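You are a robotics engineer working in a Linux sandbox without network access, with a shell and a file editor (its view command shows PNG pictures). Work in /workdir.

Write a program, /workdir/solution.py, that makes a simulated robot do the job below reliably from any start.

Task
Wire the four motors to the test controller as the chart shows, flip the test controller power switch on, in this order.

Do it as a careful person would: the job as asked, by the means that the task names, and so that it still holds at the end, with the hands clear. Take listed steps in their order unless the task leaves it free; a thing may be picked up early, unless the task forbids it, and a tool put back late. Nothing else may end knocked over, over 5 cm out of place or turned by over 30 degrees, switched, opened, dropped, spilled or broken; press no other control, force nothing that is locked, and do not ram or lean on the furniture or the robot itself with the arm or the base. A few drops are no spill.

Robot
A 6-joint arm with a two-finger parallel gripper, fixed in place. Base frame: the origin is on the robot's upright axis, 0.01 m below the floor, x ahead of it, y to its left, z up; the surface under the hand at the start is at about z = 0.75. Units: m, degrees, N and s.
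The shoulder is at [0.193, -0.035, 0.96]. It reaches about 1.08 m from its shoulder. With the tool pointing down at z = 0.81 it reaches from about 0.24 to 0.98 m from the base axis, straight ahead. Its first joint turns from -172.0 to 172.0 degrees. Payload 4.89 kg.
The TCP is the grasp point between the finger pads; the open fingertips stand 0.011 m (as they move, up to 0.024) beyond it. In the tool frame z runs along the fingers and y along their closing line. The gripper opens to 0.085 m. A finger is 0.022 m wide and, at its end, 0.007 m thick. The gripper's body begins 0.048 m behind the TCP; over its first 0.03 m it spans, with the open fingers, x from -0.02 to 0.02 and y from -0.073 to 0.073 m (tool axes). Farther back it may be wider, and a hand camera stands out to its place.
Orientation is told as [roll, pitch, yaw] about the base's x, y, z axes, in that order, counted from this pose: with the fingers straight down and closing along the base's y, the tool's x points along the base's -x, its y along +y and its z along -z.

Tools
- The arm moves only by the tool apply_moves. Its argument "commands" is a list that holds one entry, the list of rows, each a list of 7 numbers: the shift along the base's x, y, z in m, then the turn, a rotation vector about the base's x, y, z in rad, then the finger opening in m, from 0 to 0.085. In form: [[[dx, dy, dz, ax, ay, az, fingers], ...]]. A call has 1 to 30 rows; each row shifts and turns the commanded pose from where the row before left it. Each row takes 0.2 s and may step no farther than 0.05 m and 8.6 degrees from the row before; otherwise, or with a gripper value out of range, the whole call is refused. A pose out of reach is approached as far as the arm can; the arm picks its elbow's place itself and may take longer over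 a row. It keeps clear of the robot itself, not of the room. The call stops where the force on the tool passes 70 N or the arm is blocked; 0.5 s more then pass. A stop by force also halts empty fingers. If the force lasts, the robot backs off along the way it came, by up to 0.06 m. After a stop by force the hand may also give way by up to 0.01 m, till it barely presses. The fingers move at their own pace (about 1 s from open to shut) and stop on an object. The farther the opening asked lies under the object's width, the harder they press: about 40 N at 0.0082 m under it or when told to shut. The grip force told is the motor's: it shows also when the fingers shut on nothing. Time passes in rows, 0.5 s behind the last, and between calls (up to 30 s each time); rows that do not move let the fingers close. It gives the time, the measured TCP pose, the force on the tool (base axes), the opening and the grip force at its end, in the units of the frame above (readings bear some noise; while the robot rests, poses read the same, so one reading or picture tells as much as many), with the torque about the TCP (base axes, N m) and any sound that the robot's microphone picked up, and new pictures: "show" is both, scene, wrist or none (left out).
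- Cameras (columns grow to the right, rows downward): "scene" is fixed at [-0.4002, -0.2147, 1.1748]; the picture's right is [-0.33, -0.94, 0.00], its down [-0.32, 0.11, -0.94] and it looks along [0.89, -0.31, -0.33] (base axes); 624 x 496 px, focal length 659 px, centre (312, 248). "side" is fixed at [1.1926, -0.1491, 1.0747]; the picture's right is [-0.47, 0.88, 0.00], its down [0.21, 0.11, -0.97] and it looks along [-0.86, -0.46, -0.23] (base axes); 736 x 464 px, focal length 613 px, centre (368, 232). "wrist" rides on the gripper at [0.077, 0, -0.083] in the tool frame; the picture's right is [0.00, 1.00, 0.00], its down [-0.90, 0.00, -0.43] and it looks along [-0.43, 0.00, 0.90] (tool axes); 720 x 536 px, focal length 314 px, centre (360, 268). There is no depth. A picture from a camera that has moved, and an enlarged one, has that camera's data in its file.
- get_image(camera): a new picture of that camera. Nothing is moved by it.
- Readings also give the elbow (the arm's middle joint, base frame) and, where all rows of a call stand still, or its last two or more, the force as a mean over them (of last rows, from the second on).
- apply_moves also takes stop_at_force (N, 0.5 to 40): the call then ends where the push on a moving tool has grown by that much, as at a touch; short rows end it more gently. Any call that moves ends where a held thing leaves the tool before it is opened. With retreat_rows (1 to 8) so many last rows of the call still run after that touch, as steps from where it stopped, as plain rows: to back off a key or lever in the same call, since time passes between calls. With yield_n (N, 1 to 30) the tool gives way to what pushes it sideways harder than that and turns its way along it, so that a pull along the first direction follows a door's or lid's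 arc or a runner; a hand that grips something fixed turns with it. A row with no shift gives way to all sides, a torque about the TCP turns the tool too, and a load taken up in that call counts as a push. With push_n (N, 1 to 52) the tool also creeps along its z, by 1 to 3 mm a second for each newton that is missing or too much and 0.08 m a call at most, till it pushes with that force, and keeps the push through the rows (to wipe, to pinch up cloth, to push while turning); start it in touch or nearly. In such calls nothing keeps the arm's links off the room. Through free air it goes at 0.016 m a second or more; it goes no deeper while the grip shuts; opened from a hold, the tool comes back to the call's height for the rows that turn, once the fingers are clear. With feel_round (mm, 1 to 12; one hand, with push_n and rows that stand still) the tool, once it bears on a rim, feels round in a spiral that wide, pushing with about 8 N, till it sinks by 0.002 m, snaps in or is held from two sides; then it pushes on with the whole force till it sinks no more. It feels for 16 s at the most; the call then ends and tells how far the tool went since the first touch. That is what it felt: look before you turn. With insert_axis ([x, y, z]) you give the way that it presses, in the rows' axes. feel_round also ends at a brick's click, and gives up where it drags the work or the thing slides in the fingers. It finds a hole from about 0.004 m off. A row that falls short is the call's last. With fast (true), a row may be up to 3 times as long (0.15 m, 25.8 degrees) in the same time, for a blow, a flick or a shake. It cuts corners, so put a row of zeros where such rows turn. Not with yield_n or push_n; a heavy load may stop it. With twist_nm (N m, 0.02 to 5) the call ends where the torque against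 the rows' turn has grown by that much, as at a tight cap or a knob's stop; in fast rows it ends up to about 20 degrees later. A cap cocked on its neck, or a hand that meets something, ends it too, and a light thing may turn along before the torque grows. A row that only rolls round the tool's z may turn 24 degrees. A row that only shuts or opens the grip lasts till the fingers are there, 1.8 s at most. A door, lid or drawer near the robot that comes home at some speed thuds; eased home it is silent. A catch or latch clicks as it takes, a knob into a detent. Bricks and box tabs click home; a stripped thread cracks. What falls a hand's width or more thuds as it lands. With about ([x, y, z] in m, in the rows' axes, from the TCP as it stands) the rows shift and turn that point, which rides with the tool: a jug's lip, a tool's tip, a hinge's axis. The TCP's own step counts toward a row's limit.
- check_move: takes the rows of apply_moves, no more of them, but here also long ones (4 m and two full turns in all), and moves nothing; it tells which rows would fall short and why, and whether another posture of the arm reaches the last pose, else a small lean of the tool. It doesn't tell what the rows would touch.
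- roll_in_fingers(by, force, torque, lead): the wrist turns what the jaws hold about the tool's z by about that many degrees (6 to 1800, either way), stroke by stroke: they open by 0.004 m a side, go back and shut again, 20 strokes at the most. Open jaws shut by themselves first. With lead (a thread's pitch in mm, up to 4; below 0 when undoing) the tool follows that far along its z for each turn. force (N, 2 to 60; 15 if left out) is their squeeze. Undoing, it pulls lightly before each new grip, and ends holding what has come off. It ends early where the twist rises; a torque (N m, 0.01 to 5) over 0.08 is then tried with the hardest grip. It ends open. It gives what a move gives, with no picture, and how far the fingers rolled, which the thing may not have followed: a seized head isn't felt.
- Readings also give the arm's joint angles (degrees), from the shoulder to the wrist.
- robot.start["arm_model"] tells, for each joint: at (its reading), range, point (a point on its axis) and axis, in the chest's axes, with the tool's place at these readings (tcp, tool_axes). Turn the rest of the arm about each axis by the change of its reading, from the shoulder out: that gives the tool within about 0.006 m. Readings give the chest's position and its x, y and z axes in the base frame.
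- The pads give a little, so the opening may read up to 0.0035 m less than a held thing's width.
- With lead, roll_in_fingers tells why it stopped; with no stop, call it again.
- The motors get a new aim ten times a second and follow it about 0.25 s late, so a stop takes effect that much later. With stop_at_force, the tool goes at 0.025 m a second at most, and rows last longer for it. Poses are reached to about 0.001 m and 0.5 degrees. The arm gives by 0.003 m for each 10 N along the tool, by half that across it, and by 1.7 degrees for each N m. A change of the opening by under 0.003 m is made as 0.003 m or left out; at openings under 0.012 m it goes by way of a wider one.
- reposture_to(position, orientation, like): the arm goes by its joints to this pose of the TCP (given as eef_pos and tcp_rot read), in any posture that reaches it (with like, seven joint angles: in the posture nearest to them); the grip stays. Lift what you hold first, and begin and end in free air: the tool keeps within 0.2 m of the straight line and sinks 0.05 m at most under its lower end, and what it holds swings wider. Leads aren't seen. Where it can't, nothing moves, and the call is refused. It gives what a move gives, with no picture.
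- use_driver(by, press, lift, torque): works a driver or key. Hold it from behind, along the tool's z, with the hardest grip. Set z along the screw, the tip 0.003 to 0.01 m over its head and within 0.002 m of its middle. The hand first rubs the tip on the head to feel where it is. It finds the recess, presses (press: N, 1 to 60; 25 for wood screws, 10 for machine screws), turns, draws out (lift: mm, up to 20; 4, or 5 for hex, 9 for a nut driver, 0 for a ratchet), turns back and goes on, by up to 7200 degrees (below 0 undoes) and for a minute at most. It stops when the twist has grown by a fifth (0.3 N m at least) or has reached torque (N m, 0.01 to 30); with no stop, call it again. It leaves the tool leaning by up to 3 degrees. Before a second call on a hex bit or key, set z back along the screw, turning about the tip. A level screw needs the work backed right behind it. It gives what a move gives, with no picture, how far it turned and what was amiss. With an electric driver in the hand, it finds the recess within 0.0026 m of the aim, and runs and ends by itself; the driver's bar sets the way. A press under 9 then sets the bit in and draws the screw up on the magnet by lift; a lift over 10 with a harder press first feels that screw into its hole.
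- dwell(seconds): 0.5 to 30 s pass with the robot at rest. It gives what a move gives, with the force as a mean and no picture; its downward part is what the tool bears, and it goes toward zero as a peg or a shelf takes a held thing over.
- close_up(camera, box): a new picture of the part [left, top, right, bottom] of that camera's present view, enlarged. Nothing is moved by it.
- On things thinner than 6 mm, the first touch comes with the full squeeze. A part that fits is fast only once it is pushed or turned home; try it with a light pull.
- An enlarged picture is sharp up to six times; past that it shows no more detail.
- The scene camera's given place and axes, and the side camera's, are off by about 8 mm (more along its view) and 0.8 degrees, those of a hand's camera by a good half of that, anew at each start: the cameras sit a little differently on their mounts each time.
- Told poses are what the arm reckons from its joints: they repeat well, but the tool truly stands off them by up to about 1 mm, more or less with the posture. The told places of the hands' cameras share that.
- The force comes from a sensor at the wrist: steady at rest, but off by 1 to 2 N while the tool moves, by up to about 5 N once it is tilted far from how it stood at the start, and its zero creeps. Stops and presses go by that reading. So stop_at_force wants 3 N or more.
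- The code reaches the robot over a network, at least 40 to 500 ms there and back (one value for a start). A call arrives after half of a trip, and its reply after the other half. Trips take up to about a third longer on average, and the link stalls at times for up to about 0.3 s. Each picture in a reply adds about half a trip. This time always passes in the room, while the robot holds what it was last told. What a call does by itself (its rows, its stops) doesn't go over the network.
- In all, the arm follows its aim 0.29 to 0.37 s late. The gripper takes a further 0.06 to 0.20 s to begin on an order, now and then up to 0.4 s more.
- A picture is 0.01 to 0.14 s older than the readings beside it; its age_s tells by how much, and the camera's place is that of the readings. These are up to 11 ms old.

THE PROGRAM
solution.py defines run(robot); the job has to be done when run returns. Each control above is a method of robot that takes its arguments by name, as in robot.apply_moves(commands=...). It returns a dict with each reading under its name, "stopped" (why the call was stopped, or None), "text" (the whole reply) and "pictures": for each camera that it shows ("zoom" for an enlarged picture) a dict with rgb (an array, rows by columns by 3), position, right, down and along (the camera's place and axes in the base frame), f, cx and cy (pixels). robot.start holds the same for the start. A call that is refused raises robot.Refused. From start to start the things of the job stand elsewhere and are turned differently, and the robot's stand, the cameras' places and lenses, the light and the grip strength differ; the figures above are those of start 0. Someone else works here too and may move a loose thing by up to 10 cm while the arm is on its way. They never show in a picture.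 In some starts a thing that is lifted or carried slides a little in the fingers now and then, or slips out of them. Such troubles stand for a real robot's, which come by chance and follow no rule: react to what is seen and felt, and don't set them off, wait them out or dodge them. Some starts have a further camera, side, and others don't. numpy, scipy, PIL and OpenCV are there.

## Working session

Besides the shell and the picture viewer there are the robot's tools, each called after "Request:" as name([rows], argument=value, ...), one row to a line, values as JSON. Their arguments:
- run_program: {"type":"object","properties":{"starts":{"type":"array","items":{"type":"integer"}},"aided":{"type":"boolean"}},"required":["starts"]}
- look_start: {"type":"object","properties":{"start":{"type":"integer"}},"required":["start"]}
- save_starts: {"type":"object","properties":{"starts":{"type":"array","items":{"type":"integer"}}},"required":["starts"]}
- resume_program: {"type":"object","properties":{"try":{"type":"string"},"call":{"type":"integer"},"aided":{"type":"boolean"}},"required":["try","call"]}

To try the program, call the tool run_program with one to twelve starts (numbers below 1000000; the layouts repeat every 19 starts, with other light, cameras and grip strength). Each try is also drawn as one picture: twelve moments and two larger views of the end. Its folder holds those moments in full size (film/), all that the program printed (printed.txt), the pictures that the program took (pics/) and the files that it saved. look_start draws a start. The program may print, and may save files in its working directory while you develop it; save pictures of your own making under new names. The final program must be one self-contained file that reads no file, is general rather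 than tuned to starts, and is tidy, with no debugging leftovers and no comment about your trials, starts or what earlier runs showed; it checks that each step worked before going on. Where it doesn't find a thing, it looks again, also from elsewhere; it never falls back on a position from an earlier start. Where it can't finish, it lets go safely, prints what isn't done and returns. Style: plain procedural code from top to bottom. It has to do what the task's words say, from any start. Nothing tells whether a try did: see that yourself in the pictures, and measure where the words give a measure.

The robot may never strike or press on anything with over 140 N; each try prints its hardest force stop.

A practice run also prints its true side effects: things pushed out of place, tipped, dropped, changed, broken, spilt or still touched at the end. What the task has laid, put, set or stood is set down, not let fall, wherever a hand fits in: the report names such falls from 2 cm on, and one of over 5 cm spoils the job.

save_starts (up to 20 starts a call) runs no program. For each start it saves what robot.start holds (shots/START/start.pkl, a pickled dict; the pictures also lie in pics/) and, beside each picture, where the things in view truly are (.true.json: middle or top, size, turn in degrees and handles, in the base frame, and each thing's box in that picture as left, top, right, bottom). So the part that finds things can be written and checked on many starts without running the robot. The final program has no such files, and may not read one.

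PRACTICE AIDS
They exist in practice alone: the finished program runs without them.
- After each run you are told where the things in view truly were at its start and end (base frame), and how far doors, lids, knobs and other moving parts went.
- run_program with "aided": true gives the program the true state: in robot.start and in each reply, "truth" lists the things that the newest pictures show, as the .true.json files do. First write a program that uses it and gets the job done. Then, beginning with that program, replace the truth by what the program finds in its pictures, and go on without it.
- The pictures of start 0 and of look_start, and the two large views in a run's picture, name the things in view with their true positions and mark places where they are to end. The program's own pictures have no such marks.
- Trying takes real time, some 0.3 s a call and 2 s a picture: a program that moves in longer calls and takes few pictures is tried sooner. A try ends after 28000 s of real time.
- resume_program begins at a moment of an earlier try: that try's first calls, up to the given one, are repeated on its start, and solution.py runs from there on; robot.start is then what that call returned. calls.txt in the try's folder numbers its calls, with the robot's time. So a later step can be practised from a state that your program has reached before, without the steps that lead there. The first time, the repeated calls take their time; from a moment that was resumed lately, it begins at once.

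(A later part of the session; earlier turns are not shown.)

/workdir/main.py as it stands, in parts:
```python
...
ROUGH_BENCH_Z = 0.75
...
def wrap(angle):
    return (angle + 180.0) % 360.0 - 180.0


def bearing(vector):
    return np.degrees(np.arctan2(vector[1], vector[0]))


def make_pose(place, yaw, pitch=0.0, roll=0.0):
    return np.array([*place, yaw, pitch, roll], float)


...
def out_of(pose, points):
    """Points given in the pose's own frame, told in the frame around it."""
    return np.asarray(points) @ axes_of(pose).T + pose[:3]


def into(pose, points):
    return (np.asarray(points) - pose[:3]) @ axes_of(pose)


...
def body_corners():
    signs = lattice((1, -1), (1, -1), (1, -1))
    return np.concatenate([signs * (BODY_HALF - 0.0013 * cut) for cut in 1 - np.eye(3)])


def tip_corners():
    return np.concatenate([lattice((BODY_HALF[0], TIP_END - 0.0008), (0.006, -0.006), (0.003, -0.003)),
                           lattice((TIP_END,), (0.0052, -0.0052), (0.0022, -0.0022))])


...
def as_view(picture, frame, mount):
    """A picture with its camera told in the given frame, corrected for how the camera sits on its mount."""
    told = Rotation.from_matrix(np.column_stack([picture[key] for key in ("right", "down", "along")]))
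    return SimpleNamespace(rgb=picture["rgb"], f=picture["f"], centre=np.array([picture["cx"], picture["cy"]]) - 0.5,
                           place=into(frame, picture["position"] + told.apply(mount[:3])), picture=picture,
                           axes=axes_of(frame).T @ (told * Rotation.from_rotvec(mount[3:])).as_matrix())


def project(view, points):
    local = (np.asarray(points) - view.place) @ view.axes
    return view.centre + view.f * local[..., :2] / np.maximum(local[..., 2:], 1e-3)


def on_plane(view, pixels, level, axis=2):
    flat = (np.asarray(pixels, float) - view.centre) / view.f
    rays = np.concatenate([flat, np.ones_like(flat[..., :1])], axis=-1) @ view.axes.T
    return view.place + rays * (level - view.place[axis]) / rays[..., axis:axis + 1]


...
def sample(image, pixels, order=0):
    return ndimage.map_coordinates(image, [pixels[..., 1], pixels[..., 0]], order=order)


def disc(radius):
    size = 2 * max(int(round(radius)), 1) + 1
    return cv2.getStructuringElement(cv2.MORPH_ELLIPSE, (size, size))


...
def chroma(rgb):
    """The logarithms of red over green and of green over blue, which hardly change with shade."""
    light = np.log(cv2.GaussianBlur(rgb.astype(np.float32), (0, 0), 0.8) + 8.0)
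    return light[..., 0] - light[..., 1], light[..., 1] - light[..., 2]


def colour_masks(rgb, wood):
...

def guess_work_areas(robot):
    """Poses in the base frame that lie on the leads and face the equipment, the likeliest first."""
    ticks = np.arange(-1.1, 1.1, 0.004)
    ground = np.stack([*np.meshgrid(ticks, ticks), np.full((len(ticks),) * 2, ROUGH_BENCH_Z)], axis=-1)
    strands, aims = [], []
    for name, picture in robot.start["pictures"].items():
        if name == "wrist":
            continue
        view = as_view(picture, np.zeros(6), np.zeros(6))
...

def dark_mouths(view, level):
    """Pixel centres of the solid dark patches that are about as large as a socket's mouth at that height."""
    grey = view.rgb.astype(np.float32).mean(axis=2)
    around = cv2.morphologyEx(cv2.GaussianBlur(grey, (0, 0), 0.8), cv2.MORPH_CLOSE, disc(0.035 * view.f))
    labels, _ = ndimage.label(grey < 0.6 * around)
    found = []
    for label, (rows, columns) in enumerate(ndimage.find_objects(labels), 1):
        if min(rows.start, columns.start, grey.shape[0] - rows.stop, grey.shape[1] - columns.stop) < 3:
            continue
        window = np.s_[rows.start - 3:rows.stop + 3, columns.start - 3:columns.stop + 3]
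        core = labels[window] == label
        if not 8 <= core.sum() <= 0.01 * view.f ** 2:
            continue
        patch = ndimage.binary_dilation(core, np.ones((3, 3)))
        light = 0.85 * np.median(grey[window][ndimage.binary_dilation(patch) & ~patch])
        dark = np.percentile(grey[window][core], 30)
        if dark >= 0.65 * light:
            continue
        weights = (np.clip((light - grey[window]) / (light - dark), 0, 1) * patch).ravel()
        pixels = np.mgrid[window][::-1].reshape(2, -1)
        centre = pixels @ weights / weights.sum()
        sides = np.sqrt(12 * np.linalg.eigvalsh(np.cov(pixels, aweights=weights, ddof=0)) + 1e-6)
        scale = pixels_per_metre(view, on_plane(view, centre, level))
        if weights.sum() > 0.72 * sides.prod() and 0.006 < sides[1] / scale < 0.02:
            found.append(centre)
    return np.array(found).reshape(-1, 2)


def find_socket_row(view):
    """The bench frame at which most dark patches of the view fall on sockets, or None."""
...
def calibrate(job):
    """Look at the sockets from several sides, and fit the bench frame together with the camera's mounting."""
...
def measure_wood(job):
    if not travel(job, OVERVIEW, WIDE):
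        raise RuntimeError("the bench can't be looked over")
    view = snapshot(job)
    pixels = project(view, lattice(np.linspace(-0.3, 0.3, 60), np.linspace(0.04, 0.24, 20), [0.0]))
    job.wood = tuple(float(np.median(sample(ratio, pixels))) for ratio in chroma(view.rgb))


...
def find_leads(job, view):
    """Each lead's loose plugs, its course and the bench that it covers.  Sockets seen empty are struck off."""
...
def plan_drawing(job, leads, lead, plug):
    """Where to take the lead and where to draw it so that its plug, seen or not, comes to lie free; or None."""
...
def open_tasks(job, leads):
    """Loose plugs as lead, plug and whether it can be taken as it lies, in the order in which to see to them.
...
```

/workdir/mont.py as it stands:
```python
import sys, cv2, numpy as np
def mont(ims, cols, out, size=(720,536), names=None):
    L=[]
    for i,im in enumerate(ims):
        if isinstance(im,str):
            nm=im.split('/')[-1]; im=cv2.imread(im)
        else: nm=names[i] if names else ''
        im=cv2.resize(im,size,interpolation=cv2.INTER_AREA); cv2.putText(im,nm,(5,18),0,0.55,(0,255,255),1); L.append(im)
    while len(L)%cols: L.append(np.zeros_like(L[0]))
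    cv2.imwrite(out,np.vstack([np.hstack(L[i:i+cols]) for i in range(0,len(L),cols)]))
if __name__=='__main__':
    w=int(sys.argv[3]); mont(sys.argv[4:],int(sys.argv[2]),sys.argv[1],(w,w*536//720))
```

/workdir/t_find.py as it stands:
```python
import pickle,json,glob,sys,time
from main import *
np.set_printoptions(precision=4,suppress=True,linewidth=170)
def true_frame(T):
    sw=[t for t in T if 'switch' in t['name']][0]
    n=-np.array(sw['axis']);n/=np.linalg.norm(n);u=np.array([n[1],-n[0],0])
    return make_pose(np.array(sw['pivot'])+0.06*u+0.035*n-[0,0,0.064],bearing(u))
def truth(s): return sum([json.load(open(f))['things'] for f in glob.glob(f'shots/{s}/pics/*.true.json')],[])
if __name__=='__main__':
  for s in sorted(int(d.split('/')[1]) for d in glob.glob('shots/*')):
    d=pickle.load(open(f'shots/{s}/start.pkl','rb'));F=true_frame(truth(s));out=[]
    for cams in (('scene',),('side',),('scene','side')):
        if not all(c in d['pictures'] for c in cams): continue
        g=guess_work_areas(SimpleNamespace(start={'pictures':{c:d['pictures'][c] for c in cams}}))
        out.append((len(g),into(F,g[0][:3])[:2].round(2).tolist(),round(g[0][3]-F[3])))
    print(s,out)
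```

View /workdir/start0/pics/000_scene.png

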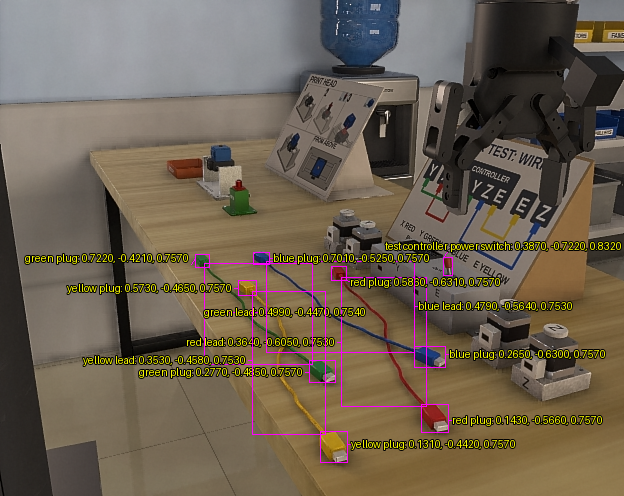

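```bash
cd /workdir && cat > t_mask.py <<'E'
from t_find import *
from mont import mont
ims=[];names=[]
for s in range(19):
    d=pickle.load(open(f'shots/{s}/start.pkl','rb'));F=true_frame(truth(s))
    print(s,F[:4].round(3),np.round(d['eef_pos'],2),np.round(d['tcp_rot']),[ (c,np.round(p['position'],2).tolist()) for c,p in d['pictures'].items() if c!='wrist'])
    rgb=d['pictures']['scene']['rgb'];m=colour_masks(rgb,(0.4,0.5))
    im=rgb.copy()
    for c,v in (('red',(255,0,0)),('green',(0,255,0)),('blue',(0,0,255))): im[m[c]>0]=v
    ims.append(im[...,::-1].copy());names.append(str(s))
mont(ims,5,'tmp/m.png',(400,310),names)
E
python3 t_mask.py
```

```text
0 [ 0.437 -0.683  0.75   4.574] [ 0.05 -0.56  1.03] [-0.  0.  0.] [('scene', [-0.4, -0.21, 1.17]), ('side', [1.19, -0.15, 1.07])]
1 [ 0.512 -0.557  0.749  6.911] [ 0.56 -0.17  1.08] [0. 0. 0.] [('scene', [1.25, -0.04, 1.1]), ('side', [-0.12, 0.11, 1.19])]
2 [ 0.324 -0.773  0.744 -4.004] [ 0.4  -0.32  1.08] [0. 0. 0.] [('scene', [-0.39, -0.34, 1.2]), ('side', [1.08, -0.25, 1.2])]
3 [ 0.298 -0.732  0.74  -1.146] [ 0.28 -0.47  1.03] [0. 0. 0.] [('scene', [-0.32, -0.24, 1.42]), ('side', [1.08, -0.56, 1.27])]
4 [ 0.513 -0.688  0.744  4.574] [ 0.03 -0.47  1.05] [0. 0. 0.] [('scene', [-0.38, -0.31, 1.18]), ('side', [0.95, 0.16, 1.11])]
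5 [ 0.28  -0.658  0.731 -1.146] [ 0.38 -0.27  1.01] [-0.  0.  0.] [('scene', [-0.33, -0.16, 1.49]), ('side', [0.9, 0.06, 1.12])]
6 [ 0.415 -0.621  0.748  5.711] [ 0.35 -0.4   1.04] [0. 0. 0.] [('scene', [-0.38, -0.19, 1.07]), ('side', [1.15, -0.09, 1.23])]
7 [ 0.334 -0.763  0.738  2.291] [ 0.02 -0.5   1.06] [0. 0. 0.] [('scene', [0.81, -0.1, 1.52]), ('side', [-0.44, -0.22, 1.12])]
8 [ 0.386 -0.761  0.739  6.34 ] [ 0.43 -0.15  1.04] [0. 0. 0.] [('scene', [0.89, -0.14, 1.66]), ('side', [1.29, -0.18, 1.09])]
9 [ 0.485 -0.614  0.737  2.291] [ 0.47 -0.14  1.1 ] [0. 0. 0.] [('scene', [-0.37, -0.22, 1.77]), ('side', [1.3, -0.32, 1.22])]
10 [ 0.19  -0.792  0.742 -6.911] [ 0.62 -0.06  1.07] [0. 0. 0.] [('scene', [1.03, -0.18, 1.49]), ('side', [1.5, -0.63, 1.43])]
11 [ 0.389 -0.754  0.743  4.574] [ 0.32 -0.55  1.03] [ 0.  0. -0.] [('scene', [1.06, -0.15, 1.07]), ('side', [-0.34, -0.16, 1.08])]
12 [ 0.427 -0.671  0.75   3.434] [-0.17 -0.76  0.99] [0. 0. 0.] [('scene', [1.11, -0.14, 1.22]), ('side', [-0.59, -0.14, 1.17])]
13 [ 0.29  -0.714  0.731 -6.911] [-0.01 -0.52  1.03] [0. 0. 0.] [('scene', [-0.4, -0.2, 1.18]), ('side', [0.95, -0.04, 1.21])]
14 [ 0.481 -0.586  0.737  4.574] [ 0.45 -0.3   1.06] [0. 0. 0.] [('scene', [1.13, -0.05, 1.23]), ('side', [-0.34, -0.57, 1.27])]
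15 [ 0.323 -0.751  0.745  1.718] [ 0.11 -0.48  1.11] [0. 0. 0.] [('scene', [-0.37, -0.17, 1.12]), ('side', [0.74, 0.05, 1.23])]
16 [ 0.302 -0.66   0.743 -1.718] [-0.19 -0.75  1.01] [0. 0. 0.] [('scene', [1.16, -0.23, 1.12]), ('side', [-0.56, -0.04, 1.14])]
17 [ 0.326 -0.725  0.745  2.291] [ 0.57 -0.28  1.12] [0. 0. 0.] [('scene', [1.22, -0.38, 1.08]), ('side', [-0.48, -0.4, 1.08])]
18 [ 0.248 -0.694  0.746 -2.862] [-0.   -0.51  1.02] [0. 0. 0.] [('scene', [-0.54, -0.39, 1.08]), ('side', [0.75, 0.13, 1.08])]
```

View /workdir/tmp/m.png

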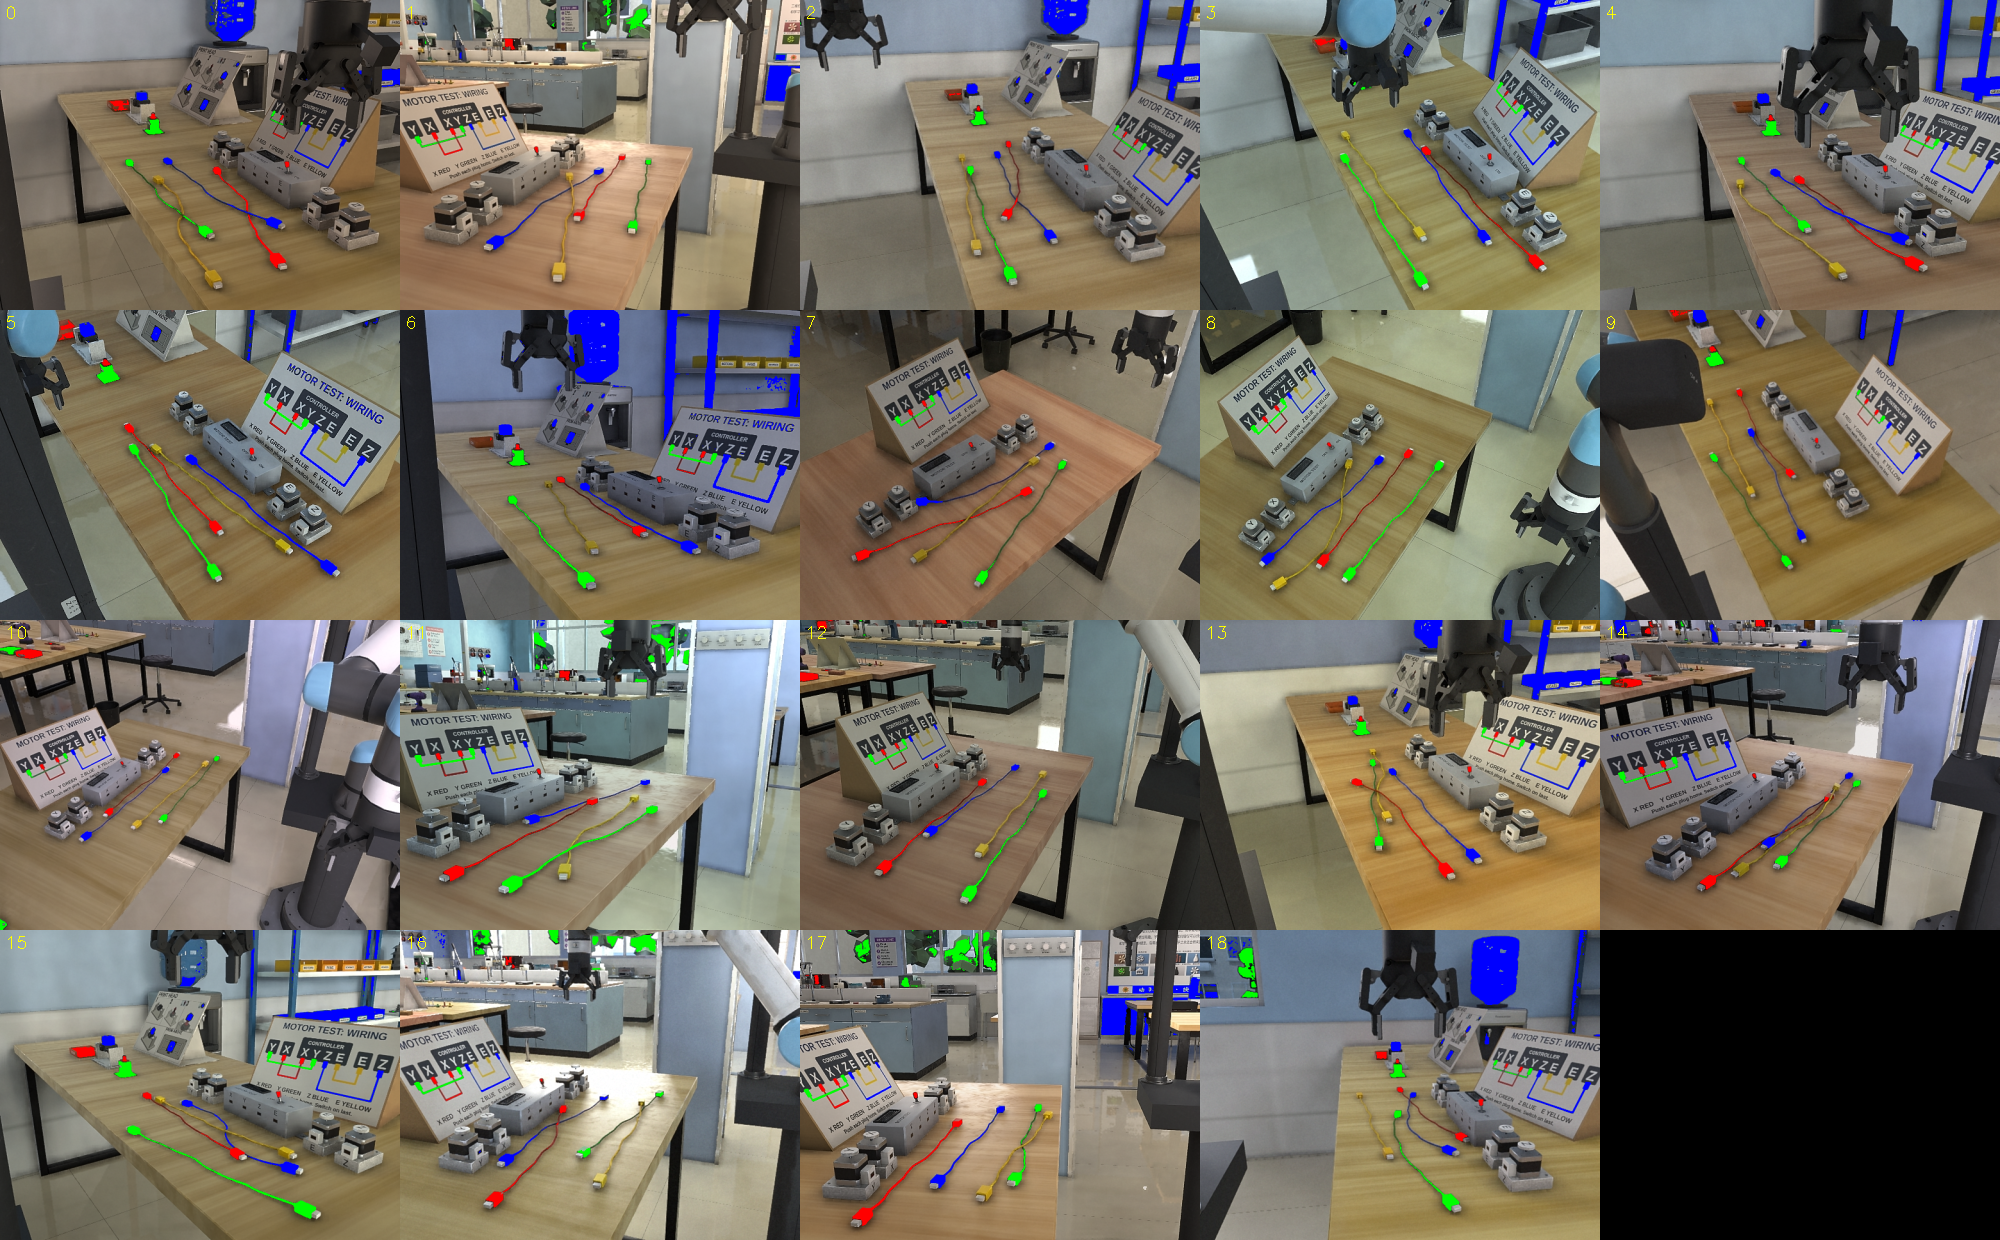

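```bash
cd /workdir && python3 - <<'E'
import re
s=open('main.py').read()
a=s.index('def guess_work_areas'); b=s.index('def dark_mouths')
new='''def strands_in(view):
    """Middle and direction of each thin red, green or blue strand that is about as long as a lead."""
    ticks = np.arange(-1.1, 1.1, 0.004)
    ground = np.stack([*np.meshgrid(ticks, ticks), np.full((len(ticks),) * 2, ROUGH_BENCH_Z)], axis=-1)
    pixels, found = project(view, ground), []
    warm, sallow = (ratio - ndimage.median_filter(ratio, 11) for ratio in chroma(view.rgb))
    masks = colour_masks(view.rgb, (0.4, 0.5))
    for colour, thin in (("red", warm > 0.15), ("green", (warm < -0.12) & (sallow > 0.8 * warm)),
                         ("blue", (sallow < -0.15) & (sallow < 0.8 * warm) & (warm < -0.05))):
        solid = sample(masks[colour], pixels)
        seen = solid | sample(thin.astype(np.uint8), pixels)
        count, labels = cv2.connectedComponents(cv2.dilate(seen, disc(3)))
        labels, solid, places = labels[seen > 0], solid[seen > 0], ground[seen > 0]
        for label in range(1, count):
            points = places[labels == label]
            if len(points) > 80 and solid[labels == label].sum() > 40:
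                spread, directions = np.linalg.eigh(np.cov(points[:, :2].T))
                middle = (points.min(axis=0) + points.max(axis=0)) / 2
                if 0.1 ** 2 < spread[1] < 0.22 ** 2 and spread[0] < 0.025 ** 2 and np.hypot(*middle[:2]) < 1.0:
                    found.append((middle, directions[:, 1]))
    return found


def guess_work_areas(robot):
    """Poses in the base frame that lie on the leads and face the equipment, the likeliest first."""
    views = [as_view(picture, np.zeros(6), np.zeros(6))
             for name, picture in robot.start["pictures"].items() if name != "wrist"]
    strands = [strand for view in views for strand in strands_in(view)]
    aims = [on_plane(view, view.centre + [0, 0.12 * view.f], ROUGH_BENCH_Z) for view in views]
    guesses = []
    if strands:
        first = min((place for place, _ in strands), key=lambda place: np.linalg.norm(place - aims[0]))
        strands = [(place, along) for place, along in strands if np.linalg.norm(place - first) < 0.35]
        middle = np.mean([place for place, _ in strands], axis=0)
        across = np.linalg.eigh(sum(np.outer(along, along) for _, along in strands))[1][:, 0]
        guesses.append(make_pose(middle, bearing(across * np.sign(across @ middle[:2]))))
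        guesses += [make_pose(out_of(guesses[0], [x, y, 0]), guesses[0][3])
                    for x, y in ((0.08, 0), (0, 0.15), (0, -0.15), (-0.08, 0))]
    guesses += [make_pose(aim, bearing(aim) + turn) for turn in (0, -35, 35) for aim in aims]
    return guesses + [make_pose(out_of(make_pose([0, 0, ROUGH_BENCH_Z], yaw), [0.65, 0, 0]), yaw)
                      for yaw in range(-90, 91, 30)]


'''
open('main.py','w').write(s[:a]+new+s[b:])
E
cat > t_find2.py <<'E'
from t_find import *
for s in range(19):
    d=pickle.load(open(f'shots/{s}/start.pkl','rb'));F=true_frame(truth(s))
    for c in ('scene','side'):
        t=time.time();v=as_view(d['pictures'][c],np.zeros(6),np.zeros(6));st=strands_in(v);t=time.time()-t
        g=guess_work_areas(SimpleNamespace(start={'pictures':{c:d['pictures'][c]}}))
        print(s,c,round(t,1),[(*into(F,p)[:2].round(2).tolist(),round((bearing(a)-F[3]+90)%180-90)) for p,a in st],'=>',into(F,g[0][:3])[:2].round(2).tolist(),round(g[0][3]-F[3]))
E
python3 t_find2.py
```

```text
0 scene 0.8 [(-0.05, 0.11, -12), (0.1, 0.24, 4), (0.07, 0.12, 9)] => [0.04, 0.16] -90
0 side 0.8 [(0.07, 0.21, 4), (0.05, 0.08, 8)] => [0.06, 0.15] -84
1 scene 0.8 [(-0.13, 0.14, 3), (-0.12, 0.24, 7), (0.08, 0.06, -4)] => [-0.06, 0.15] -88
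1 side 0.9 [(-0.08, 0.11, 4), (-0.07, 0.21, 8), (0.08, 0.05, -5)] => [-0.02, 0.12] -87
2 scene 0.8 [(0.11, 0.11, -17), (-0.06, 0.22, -3)] => [0.03, 0.16] -100
2 side 0.9 [(0.12, 0.1, -16), (-0.06, 0.2, -3)] => [0.03, 0.15] -100
3 scene 0.8 [(-0.12, 0.04, 3), (-0.05, 0.27, 1), (-0.02, 0.08, -3)] => [-0.06, 0.13] -90
3 side 0.9 [(-0.1, 0.03, 3), (-0.04, 0.27, 1), (0.08, 0.06, -4)] => [-0.02, 0.12] -90
4 scene 0.8 [(-0.11, 0.09, 8), (0.08, 0.22, 6), (-0.03, 0.1, 18)] => [-0.02, 0.14] -79
4 side 0.9 [(-0.12, 0.07, 9), (0.08, 0.2, 7), (-0.04, 0.08, 19)] => [-0.03, 0.12] -78
5 scene 0.8 [(0.09, 0.13, 0), (-0.0, 0.18, -5), (-0.13, 0.02, 7)] => [-0.01, 0.11] -89
5 side 0.8 [(0.08, 0.17, 0), (-0.02, 0.2, -5), (-0.07, 0.07, 6)] => [-0.0, 0.15] -90
6 scene 0.8 [(0.13, 0.03, -4), (0.01, 0.22, -4), (0.02, 0.01, -3)] => [0.05, 0.09] -94
6 side 0.9 [(0.06, 0.04, -3), (-0.07, 0.23, -3), (-0.05, 0.01, -1)] => [-0.02, 0.09] -92
7 scene 0.8 [(0.11, 0.08, -17), (-0.05, 0.2, 15)] => [0.03, 0.14] -91
7 side 0.9 [(0.14, 0.09, -16), (-0.02, 0.21, 15), (0.01, 0.03, -20)] => [0.04, 0.11] -98
8 scene 0.8 [(0.01, 0.15, 0), (0.01, 0.25, -4), (0.08, 0.06, -8)] => [0.03, 0.15] -94
8 side 0.9 [(0.02, 0.15, 1), (0.02, 0.24, -3), (-1.11, 0.61, -3)] => [0.02, 0.2] -91
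9 scene 0.8 [(0.16, 0.06, -3), (-0.11, 0.22, 4), (-0.06, 0.11, -6)] => [-0.0, 0.13] -91
9 side 0.9 [(-0.13, 0.24, 5), (-0.07, 0.13, -6)] => [-0.1, 0.19] -90
10 scene 0.8 [(-0.1, 0.04, -1)] => [-0.1, 0.04] -91
10 side 0.9 [(-0.11, 0.02, 0)] => [-0.11, 0.02] -90
11 scene 0.8 [(0.07, 0.06, -1), (0.06, 0.19, -8)] => [0.07, 0.13] -95
11 side 0.9 [(0.14, 0.07, -1), (0.12, 0.2, -8)] => [0.13, 0.14] -95
12 scene 0.8 [(0.03, 0.05, -1), (0.04, 0.24, -1), (-0.11, 0.08, -6)] => [-0.01, 0.12] -92
12 side 0.9 [(0.07, 0.23, 1), (-0.07, 0.07, -4)] => [-0.0, 0.15] -92
13 scene 0.8 [(-0.1, 0.19, 7), (0.02, 0.2, -16), (-0.08, 0.1, 1)] => [-0.05, 0.16] -92
13 side 0.9 [(-0.08, 0.18, 6), (0.05, 0.19, -15), (-0.05, 0.09, 2)] => [-0.03, 0.16] -92
14 scene 0.8 [(0.06, 0.11, -10), (-0.07, 0.18, -2)] => [-0.01, 0.15] -96
14 side 0.9 [(0.05, 0.1, -10), (-0.07, 0.17, -3)] => [-0.01, 0.14] -96
15 scene 0.8 [(0.08, 0.14, -2), (-0.12, 0.22, 12)] => [-0.02, 0.18] -85
15 side 0.8 [(0.09, 0.13, -3), (-0.12, 0.21, 11), (0.04, 0.08, -13)] => [0.0, 0.14] -91
16 scene 0.8 [(0.12, 0.06, 10)] => [0.12, 0.06] -80
16 side 0.8 [(0.22, 0.03, 9)] => [0.22, 0.03] -81
17 scene 0.8 [(0.15, 0.05, -5), (-0.01, 0.25, -2), (0.02, 0.13, -6)] => [0.05, 0.14] -94
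17 side 0.9 [(0.16, 0.03, -5), (0.01, 0.23, -2), (0.03, 0.11, -6)] => [0.07, 0.12] -94
18 scene 0.8 [(0.14, 0.06, 11), (-0.1, 0.14, 3), (0.02, 0.09, 10)] => [0.02, 0.1] -82
18 side 0.8 [] => [-0.01, 0.07] -66
```

```bash
cd /workdir && cat > t_off.py <<'E'
from t_find import *
import main
from mont import mont
def join(l,r,frame,mount):
    left,right=as_view(l,frame,mount),as_view(r,frame,mount)
    seam, offset = int(left.centre[0]), int(round(left.centre[0] - right.centre[0]))
    left.rgb = np.hstack([left.rgb[:, :seam], right.rgb[:, seam - offset:]])
    return left
def draw(view,leads):
    im=view.rgb[...,::-1].copy()
    for L in leads.values():
        cv2.polylines(im,[project(view,L.path).round().astype(np.int32)],False,(255,255,255),1)
        for p,c in zip(L.plugs,L.covered):
            for cs in (body_corners(),tip_corners()):
                cv2.polylines(im,[cv2.convexHull(project(view,out_of(p,cs)).round().astype(np.int32))],True,(255,0,255) if c else (0,0,0),1)
    return im
if __name__=='__main__':
  ims=[]
  for s in (1,3,6,7,8,9,10,13,14,15,18):
    log=pickle.load(open(f'runs/005_start{s}/log.pkl','rb'));T=truth(s);F=true_frame(T)
    P=[list(b['pictures'].values())[0] for a,b in log]
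    t=time.time();v=join(P[1],P[2],np.zeros(6),np.zeros(6));fr=find_socket_row(v);t1=time.time()-t
    print(s,'row',None if fr is None else (fr-F)[:4],round(t1,1))
    if fr is None: continue
    job=SimpleNamespace(frame=fr,mount=np.zeros(6),aim=np.zeros(6),seated=set(),wiring=['blue','yellow','yellow','blue','green','red','red','green'],failures=[])
    it=iter(P[3:8]+[P[0]])
    main.travel=lambda *a:True
    main.snapshot=lambda job:as_view(next(it),job.frame,job.mount)
    ok=calibrate(job);print('   cal',ok,(job.frame-F)[:4],job.mount*1000)
    it=iter([P[0]]);measure_wood(job)
    v=join(P[1],P[2],job.frame,job.mount)
    t=time.time();leads=find_leads(job,v);t1=time.time()-t
    for c,L in leads.items():
        tp=[t for t in T if t['name']==c+' plug']
        o=[]
        for p in L.plugs:
            w=out_of(job.frame,out_of(p,[0.0045,0,0]));t=min(tp,key=lambda t:np.linalg.norm(w-t['centre']))
            o.append((((w-t['centre'])*1000).round(0).tolist(),round(wrap(p[3]+job.frame[3]-t['yaw']-90))))
        print('   ',c,len(L.path),o,L.covered)
    t=time.time()
    for lead,plug,ready in open_tasks(job,leads):
        if not ready:
            pl=plan_drawing(job,leads,lead,plug)
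            print('      not ready',lead.colour,None if plug is None else plug[:4],None if pl is None else (pl[0],pl[1][:2]))
    print('   t',round(t1,1),round(time.time()-t,1))
    ims.append(draw(v,leads))
  mont(ims,2,'tmp/m.png',(1000,1000*ims[0].shape[0]//ims[0].shape[1]))
E
python3 t_off.py
```

```text
1 row [-0.0025 -0.0013  0.0004 -0.1855] 0.1
   cal True [ 0.0006  0.001  -0.0003  0.0907] [ 1.8031 -1.4021 -0.133   1.2516  2.6127 -4.6651]
    red 41 [([-0.0, -1.0, -0.0], 1), ([1.0, -1.0, -0.0], -1)] [False, False]
    green 41 [([1.0, -1.0, -0.0], -1), ([0.0, -0.0, -0.0], 0)] [False, False]
    blue 41 [([1.0, -1.0, -0.0], 1), ([-0.0, 0.0, -0.0], 0)] [False, False]
    yellow 41 [([0.0, 0.0, -0.0], 1), ([1.0, -0.0, -0.0], -1)] [False, False]
      not ready yellow [ -0.0888   0.0362   0.007  206.7679] (array([   0.0205,    0.091 ,    0.001 , -150.3049,    0.    ,    0.    ]), array([0.1195, 0.19  ]))
   t 0.6 0.2
3 row [ 0.0069  0.0046  0.0041 -0.5097] 0.1
   cal True [ 0.     -0.0003  0.     -0.0952] [-1.7982 -0.8172  6.0226 -8.0116 -9.3464 -5.5125]
    red 41 [([0.0, 0.0, 0.0], 0), ([-0.0, 0.0, 0.0], 2)] [False, False]
    green 41 [([-0.0, -0.0, 0.0], 1), ([0.0, 0.0, 0.0], 0)] [False, False]
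    blue 41 [([0.0, -1.0, 0.0], 1), ([-0.0, -1.0, 0.0], 0)] [False, False]
    yellow 41 [([-1.0, -1.0, 0.0], 1), ([1.0, -1.0, 0.0], -2)] [False, False]
      not ready red [ -0.3157   0.0228   0.007  182.967 ] (array([  -0.147 ,    0.037 ,    0.001 , -174.3449,    0.    ,    0.    ]), array([0.0298, 0.2138]))
      not ready red [0.1243 0.0473 0.007  3.9811] (array([   0.0824,    0.044 ,    0.001 , -179.9997,    0.    ,   10.    ]), array([0.0824, 0.144 ]))
   t 0.6 0.2
6 row [-0.0002 -0.0062 -0.0038 -0.0735] 0.1
   cal True [ 0.     -0.0001  0.0015 -0.0535] [ 1.6408 -5.0021 -7.4139 -3.9123 -1.688  -0.2902]
    red 41 [([1.0, -1.0, 1.0], -1), ([-0.0, -0.0, 1.0], 0)] [False, False]
    green 41 [([-0.0, -1.0, 1.0], 0), ([0.0, -1.0, 1.0], 0)] [False, False]
    blue 41 [([-0.0, -1.0, 1.0], 0), ([1.0, -1.0, 1.0], 2)] [False, False]
    yellow 41 [([1.0, -1.0, 1.0], -1), ([-1.0, -1.0, 1.0], -2)] [False, False]
      not ready blue [ -0.2352   0.0329   0.007  180.3975] (array([  -0.144,    0.034,    0.001, -180.   ,    0.   ,    0.   ]), array([-0.0097,  0.1684]))
      not ready blue [ 0.2064  0.0154  0.007  -4.984 ] (array([ 0.147 ,  0.022 ,  0.001 , -0.1496,  0.    ,  0.    ]), array([0.0934, 0.1513]))
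      not ready red [ 0.3115  0.0394  0.007  -3.6131] (array([ 0.2526,  0.044 ,  0.001 , -0.8038,  0.    ,  0.    ]), array([0.1232, 0.0976]))
   t 0.6 0.4
7 row [0.0021 0.0012 0.0088 0.0636] 0.1
   cal True [ 0.0002  0.0003  0.0003 -0.1363] [-2.5939 -0.458   7.7154  5.4969  1.2745  2.9867]
    red 41 [([0.0, -0.0, 0.0], 0), ([-0.0, -0.0, 0.0], 0)] [False, False]
    green 41 [([0.0, 0.0, 0.0], 1), ([1.0, 0.0, 0.0], 0)] [False, False]
    blue 41 [([1.0, -0.0, 0.0], 1), ([1.0, -1.0, 0.0], 1)] [False, False]
    yellow 41 [([-0.0, -0.0, 0.0], 2), ([1.0, 1.0, 0.0], -2)] [False, False]
      not ready blue [  0.1416  -0.0159   0.007  -38.5386] (array([ 0.0096,  0.0539,  0.001 , -6.246 ,  0.    ,  0.    ]), array([0.144 , 0.1883]))
      not ready red [  0.3397   0.0276   0.007  -15.6799] (array([  0.2348,   0.0536,   0.001 , -14.9699,   0.    ,   0.    ]), array([0.0592, 0.1263]))
   t 0.5 0.3
8 row [ 0.0013  0.0054 -0.0003 -0.605 ] 0.1
   cal True [-0.0009  0.0008 -0.0001 -0.1854] [-3.4929  2.9529  1.7938 -2.2445  1.3316 -5.9957]
    red 41 [([0.0, 1.0, -0.0], -1), ([-1.0, -0.0, -0.0], 1)] [False, False]
    green 41 [([0.0, 0.0, -0.0], 0), ([-0.0, 0.0, -0.0], 1)] [False, False]
    blue 41 [([0.0, 1.0, -0.0], 1), ([-1.0, -0.0, -0.0], 2)] [False, False]
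    yellow 41 [([0.0, 2.0, -0.0], -5), ([-2.0, -0.0, -0.0], -5)] [False, False]
      not ready blue [ 0.3035  0.0292  0.007  -4.8924] (array([ 0.1449,  0.042 ,  0.001 , -0.0443,  0.    ,  0.    ]), array([0.3217, 0.2188]))
      not ready yellow [ -0.0703   0.0137   0.007  196.6643] (array([   0.1067,    0.1098,    0.001 , -154.8413,    0.    ,    0.    ]), array([0.2822, 0.1825]))
   t 0.6 0.3
9 row [ 0.     -0.0024  0.0103  0.0821] 0.1
   cal True [ 0.0006 -0.0001 -0.0002 -0.1414] [ 3.2399 -3.0135  8.3463  7.5412 -4.7527  3.9357]
    red 41 [([1.0, -0.0, -0.0], 0), ([-0.0, 0.0, -0.0], 1)] [False, False]
    green 41 [([0.0, -0.0, -0.0], 0), ([1.0, -1.0, -0.0], 1)] [False, False]
    blue 41 [([0.0, -0.0, -0.0], 0), ([-0.0, -0.0, -0.0], 1)] [False, False]
    yellow 41 [([-0.0, -1.0, -0.0], 1), ([2.0, 0.0, -0.0], 0)] [False, False]
      not ready red [ 0.3597  0.059   0.007  -6.201 ] (array([ 0.2506,  0.0695,  0.001 , -9.7889,  0.    ,  0.    ]), array([0.197 , 0.1989]))
   t 0.6 0.1
10 row [ 0.0042 -0.0038 -0.0069  0.2214] 0.1
   cal True [0.0006 0.0006 0.0002 0.1133] [-1.2253 -1.2196 -8.0361 -1.2371 -5.3517  2.7041]
    red 41 [([-0.0, -0.0, 0.0], 0), ([1.0, 0.0, 0.0], 1)] [False, False]
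    green 41 [([0.0, 0.0, 0.0], 0), ([0.0, 0.0, 0.0], 0)] [False, False]
    blue 42 [([0.0, 1.0, 0.0], 0), ([-0.0, -0.0, 0.0], 2)] [False, False]
    yellow 41 [([-0.0, 0.0, 0.0], 0), ([1.0, 0.0, 0.0], -2)] [False, False]
      not ready red [0.1312 0.0408 0.007  3.5154] (array([  -0.2301,    0.046 ,    0.001 , -179.3471,    0.    ,    0.    ]), array([-0.2033,  0.1107]))
      not ready red [ -0.3088   0.0442   0.007  180.3835] (array([  -0.2402,    0.0458,    0.001 , -174.863 ,    0.    ,    0.    ]), array([-0.0647,  0.1185]))
      not ready yellow [ -0.3028   0.1857   0.007  174.7171] (array([-0.1839,  0.18  ,  0.001 , -0.2158,  0.    ,  0.    ]), array([-0.0839,  0.18  ]))
      not ready green [ -0.3679   0.2087   0.007  181.4709] (array([-0.1778,  0.218 ,  0.001 , -0.0213,  0.    ,  0.    ]), array([0.0122, 0.218 ]))
   t 0.5 0.4
13 row [-0.0054  0.0007  0.0043  0.0331] 0.1
   cal True [-0.0008 -0.001   0.0002  0.0883] [ 1.7631  1.772   4.1262  4.8594  5.1948 -1.1747]
    red 41 [([-0.0, -2.0, 0.0], -1), ([-0.0, -2.0, 0.0], 0)] [False, False]
    green 41 [([0.0, -2.0, 0.0], 0), ([-1.0, -2.0, 0.0], 0)] [False, False]
    blue 41 [([-0.0, -2.0, 0.0], 0), ([-1.0, -1.0, 0.0], 0)] [False, False]
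    yellow 41 [([-1.0, -0.0, 0.0], 5), ([0.0, -0.0, 0.0], -1)] [False, False]
   t 0.7 0.0
14 row [-0.0025  0.004  -0.0051 -0.1094] 0.1
   cal True [ 0.0003  0.0007 -0.0017  0.052 ] [ 2.4614  1.4503 -1.3923 -6.5905  0.3318 -1.5883]
    red 45 [([0.0, 0.0, -1.0], 1)] [False]
    green 41 [([1.0, 1.0, -1.0], 1), ([1.0, 0.0, -1.0], 0)] [False, False]
    blue 41 [([1.0, -0.0, -1.0], 1), ([1.0, 0.0, -2.0], 0)] [False, False]
    yellow 41 [([-0.0, 1.0, -1.0], 1), ([-1.0, 1.0, -6.0], -1)] [False, False]
      not ready red None (array([-0.0656,  0.1319,  0.001 , -9.1211,  0.    ,  0.    ]), array([-0.0009,  0.1051]))
   t 0.7 0.1
15 row [ 0.005  -0.0027  0.0059 -0.6862] 0.1
   cal True [-0.001  -0.0003  0.0002 -0.1345] [  0.6722  -1.2821   3.763    7.0775 -12.5322  -6.9327]
    red 41 [([-0.0, -1.0, 0.0], 0), ([-1.0, -1.0, 0.0], 0)] [False, False]
    green 41 [([-1.0, -1.0, 0.0], 0), ([-0.0, -1.0, 0.0], 0)] [False, False]
    blue 41 [([-0.0, -0.0, 0.0], 0), ([-0.0, -0.0, 0.0], 1)] [False, False]
    yellow 41 [([-0.0, 0.0, 0.0], -2), ([-2.0, -0.0, 0.0], 6)] [False, False]
      not ready green [ -0.3266   0.171    0.007  191.6401] (array([  -0.2788,    0.1799,    0.001 , -167.2869,    0.    ,    0.    ]), array([-0.2088,  0.1799]))
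   t 0.6 0.1
18 row [ 0.0023  0.0013 -0.0022 -0.5485] 0.1
   cal True [ 0.0002 -0.      0.0002 -0.2646] [-5.1894  1.0673 -1.59   -2.7578  5.6449 -4.7612]
    red 41 [([0.0, -1.0, 0.0], 0), ([-0.0, -0.0, 0.0], 1)] [False, False]
    green 41 [([1.0, -0.0, 0.0], 0), ([-1.0, 0.0, 0.0], 1)] [False, False]
    blue 41 [([-0.0, -0.0, -1.0], 0), ([0.0, -1.0, 0.0], 1)] [False, False]
    yellow 41 [([-1.0, -1.0, 0.0], 1), ([-0.0, 0.0, 0.0], -3)] [False, False]
      not ready red [ -0.0692   0.0129   0.007  197.6794] (array([   0.0745,    0.0619,    0.001 , -164.5445,    0.    ,    0.    ]), array([-0.0598,  0.1962]))
      not ready green [ -0.3184   0.1106   0.007  193.5789] (array([  -0.2124,    0.1355,    0.001 , -168.7839,    0.    ,    0.    ]), array([-0.0724,  0.1355]))
   t 0.7 0.3
```

```bash
cd /workdir && ls runs/005_start1 runs/005_start1/pics | head -50; head -20 runs/005_start1/calls.txt; cat runs/005_start1/pics/*zoom.json | head -c 700; python3 - <<'E'
import pickle
l=pickle.load(open('/workdir/runs/005_start1/log.pkl','rb'))
a,b=l[1]
print(a.keys(),b.keys()); print(a['text']); print(b['text']); print({k:v for k,v in b['pictures']['zoom'].items() if k!='rgb'}); print(b.get('truth'))
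E
```

```text
runs/005_start1:
calls.txt
film
film.png
log.pkl
pics
printed.txt
solution.py

runs/005_start1/pics:
000_scene.json
000_scene.png
000_side.json
000_side.png
000_wrist.json
000_wrist.png
002_wrist.json
002_wrist.png
003_zoom.json
003_zoom.png
004_zoom.json
004_zoom.png
007_wrist.json
007_wrist.png
009_wrist.json
009_wrist.png
012_wrist.json
012_wrist.png
014_wrist.json
014_wrist.png
017_wrist.json
017_wrist.png
019_zoom.json
019_zoom.png
021_zoom.json
021_zoom.png
024_zoom.json
024_zoom.png
027_zoom.json
027_zoom.png
1 3.1 s apply_moves
2 3.3 s get_image
3 3.7 s close_up
4 4.0 s close_up
5 6.5 s apply_moves
6 6.7 s get_image
7 9.0 s apply_moves
8 9.3 s get_image
9 11.6 s apply_moves
10 11.8 s get_image
11 14.1 s apply_moves
12 14.3 s get_image
13 17.0 s apply_moves
14 17.2 s get_image
15 18.8 s apply_moves
16 19.0 s close_up
17 21.8 s apply_moves
18 22.0 s close_up
19 25.4 s apply_moves
20 25.6 s close_up
{"position": [0.4838, -0.3227, 1.1914], "right": [0.9922, 0.125, 0.0028], "down": [0.1117, -0.8958, 0.4302], "along": [0.0562, -0.4265, -0.9027], "f": 525.2, "cx": 603.0, "cy": 448.9, "age_s": 0.026}{"position": [0.4838, -0.3227, 1.1914], "right": [0.9922, 0.125, 0.0028], "down": [0.1117, -0.8959, 0.4302], "along": [0.0563, -0.4265, -0.9027], "f": 525.2, "cx": 117.0, "cy": 448.9, "age_s": 0.022}{"position": [0.405, -0.4376, 0.959], "right": [0.9928, 0.1201, 0.0028], "down": [0.1074, -0.8974, 0.4281], "along": [0.0538, -0.4246, -0.9038], "f": 933.8, "cx": 360.0, "cy": 232.3, "age_s": 0.033}{"position": [0.479, -0.4896, 0.9592], "right": [0.572, -0.8202, 0.0006], "down": [-0.7423, -0.5173, 0.4dict_keys(['stopped', 'text', 'time', 'eef_pos', 'tcp_rot', 'force', 'ft_torque', 'opening', 'grip_force', 'joint angles', 'elbow', "joints allow a turn about the tool's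 z of", 'chest position', 'chest axes', 'truth', 'pictures']) dict_keys(['stopped', 'text', '1.67 times; it has an f, cx and cy of its own', 'truth', 'pictures'])
time: 3.1
eef_pos: [0.4938, -0.3987, 1.1085]
tcp_rot: [0.1, 0.1, -82.8]
force: [-0.2, 0.3, 0.0]
ft_torque: [-0.03, -0.01, 0.01]
opening: 0.0852
grip_force: 0.1
joint angles: [-55.8, 11.2, 0.0, 82.6, 93.8, 89.9, 27.0]
elbow: [0.1121, -0.064, 1.377]
joints allow a turn about the tool's z of: [140.0, -200.0]
chest position: [-0.0, -0.0, 0.96]
chest axes: [[1.0, -0.0001, 0.0], [0.0001, 1.0, 0.0], [0.0, 0.0, 1.0]]
1.67 times; it has an f, cx and cy of its own
{'position': array([ 0.4838, -0.3227,  1.1914]), 'right': array([0.9922, 0.125 , 0.0028]), 'down': array([ 0.1117, -0.8958,  0.4302]), 'along': array([ 0.0562, -0.4265, -0.9027]), 'f': 525.2, 'cx': 603.0, 'cy': 448.9, 'age_s': 0.026}
[{'name': 'red lead', 'centre': [0.4, -0.442, 0.751], 'corners': [[0.202, -0.48, 0.756], [0.202, -0.48, 0.756], [0.597, -0.397, 0.756], [0.597, -0.397, 0.756]], 'top_z': 0.756}, {'name': 'red plug', 'centre': [0.62, -0.391, 0.756], 'size': [0.018, 0.014, 0.037], 'yaw': -75.0, 'tilt': 90, 'foot_top_z': [0.749, 0.763]}, {'name': 'red plug', 'centre': [0.179, -0.484, 0.756], 'size': [0.018, 0.014, 0.037], 'yaw': 102.0, 'tilt': 90, 'foot_top_z': [0.749, 0.763]}, {'name': 'green lead', 'centre': [0.404, -0.337, 0.751], 'corners': [[0.209, -0.391, 0.756], [0.209, -0.391, 0.756], [0.599, -0.283, 0.756], [0.599, -0.283, 0.756]], 'top_z': 0.756}, {'name': 'green plug', 'centre': [0.621, -0.276, 0.756], 'size': [0.018, 0.014, 0.037], 'yaw': -74.0, 'tilt': 90, 'foot_top_z': [0.749, 0.763]}, {'name': 'green plug', 'centre': [0.187, -0.397, 0.756], 'size': [0.018, 0.014, 0.037], 'yaw': 106.0, 'tilt': 90, 'foot_top_z': [0.749, 0.763]}, {'name':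 'blue lead', 'centre': [0.561, -0.487, 0.751], 'corners': [[0.36, -0.485, 0.756], [0.761, -0.467, 0.756], [0.761, -0.467, 0.756], [0.36, -0.485, 0.756]], 'top_z': 0.756}, {'name': 'blue plug', 'centre': [0.785, -0.465, 0.756], 'size': [0.018, 0.014, 0.037], 'yaw': -86.0, 'tilt': 90, 'foot_top_z': [0.749, 0.763]}, {'name': 'blue plug', 'centre': [0.336, -0.484, 0.756], 'size': [0.018, 0.014, 0.037], 'yaw': 88.0, 'tilt': 90, 'foot_top_z': [0.749, 0.763]}, {'name': 'yellow lead', 'centre': [0.61, -0.42, 0.752], 'corners': [[0.435, -0.52, 0.757], [0.435, -0.52, 0.757], [0.79, -0.329, 0.756], [0.79, -0.329, 0.756]], 'top_z': 0.757}, {'name': 'yellow plug', 'centre': [0.811, -0.319, 0.756], 'size': [0.018, 0.014, 0.037], 'yaw': -65.0, 'tilt': 90, 'foot_top_z': [0.749, 0.763]}, {'name': 'yellow plug', 'centre': [0.416, -0.533, 0.756], 'size': [0.018, 0.014, 0.037], 'yaw': 125.0, 'tilt': 88, 'foot_top_z': [0.748, 0.764]}, {'name': 'test controller power switch', 'centre': [0.464, -0.598, 0.83], 'handles': [[0.465, -0.598, 0.832]], 'moves': 'turns', 'axis': [0.12, -0.99, 0.0], 'pivot': [0.457, -0.599, 0.813], 'now': -22.0, 'shut_open': [-22.0, 22.0]}]
```

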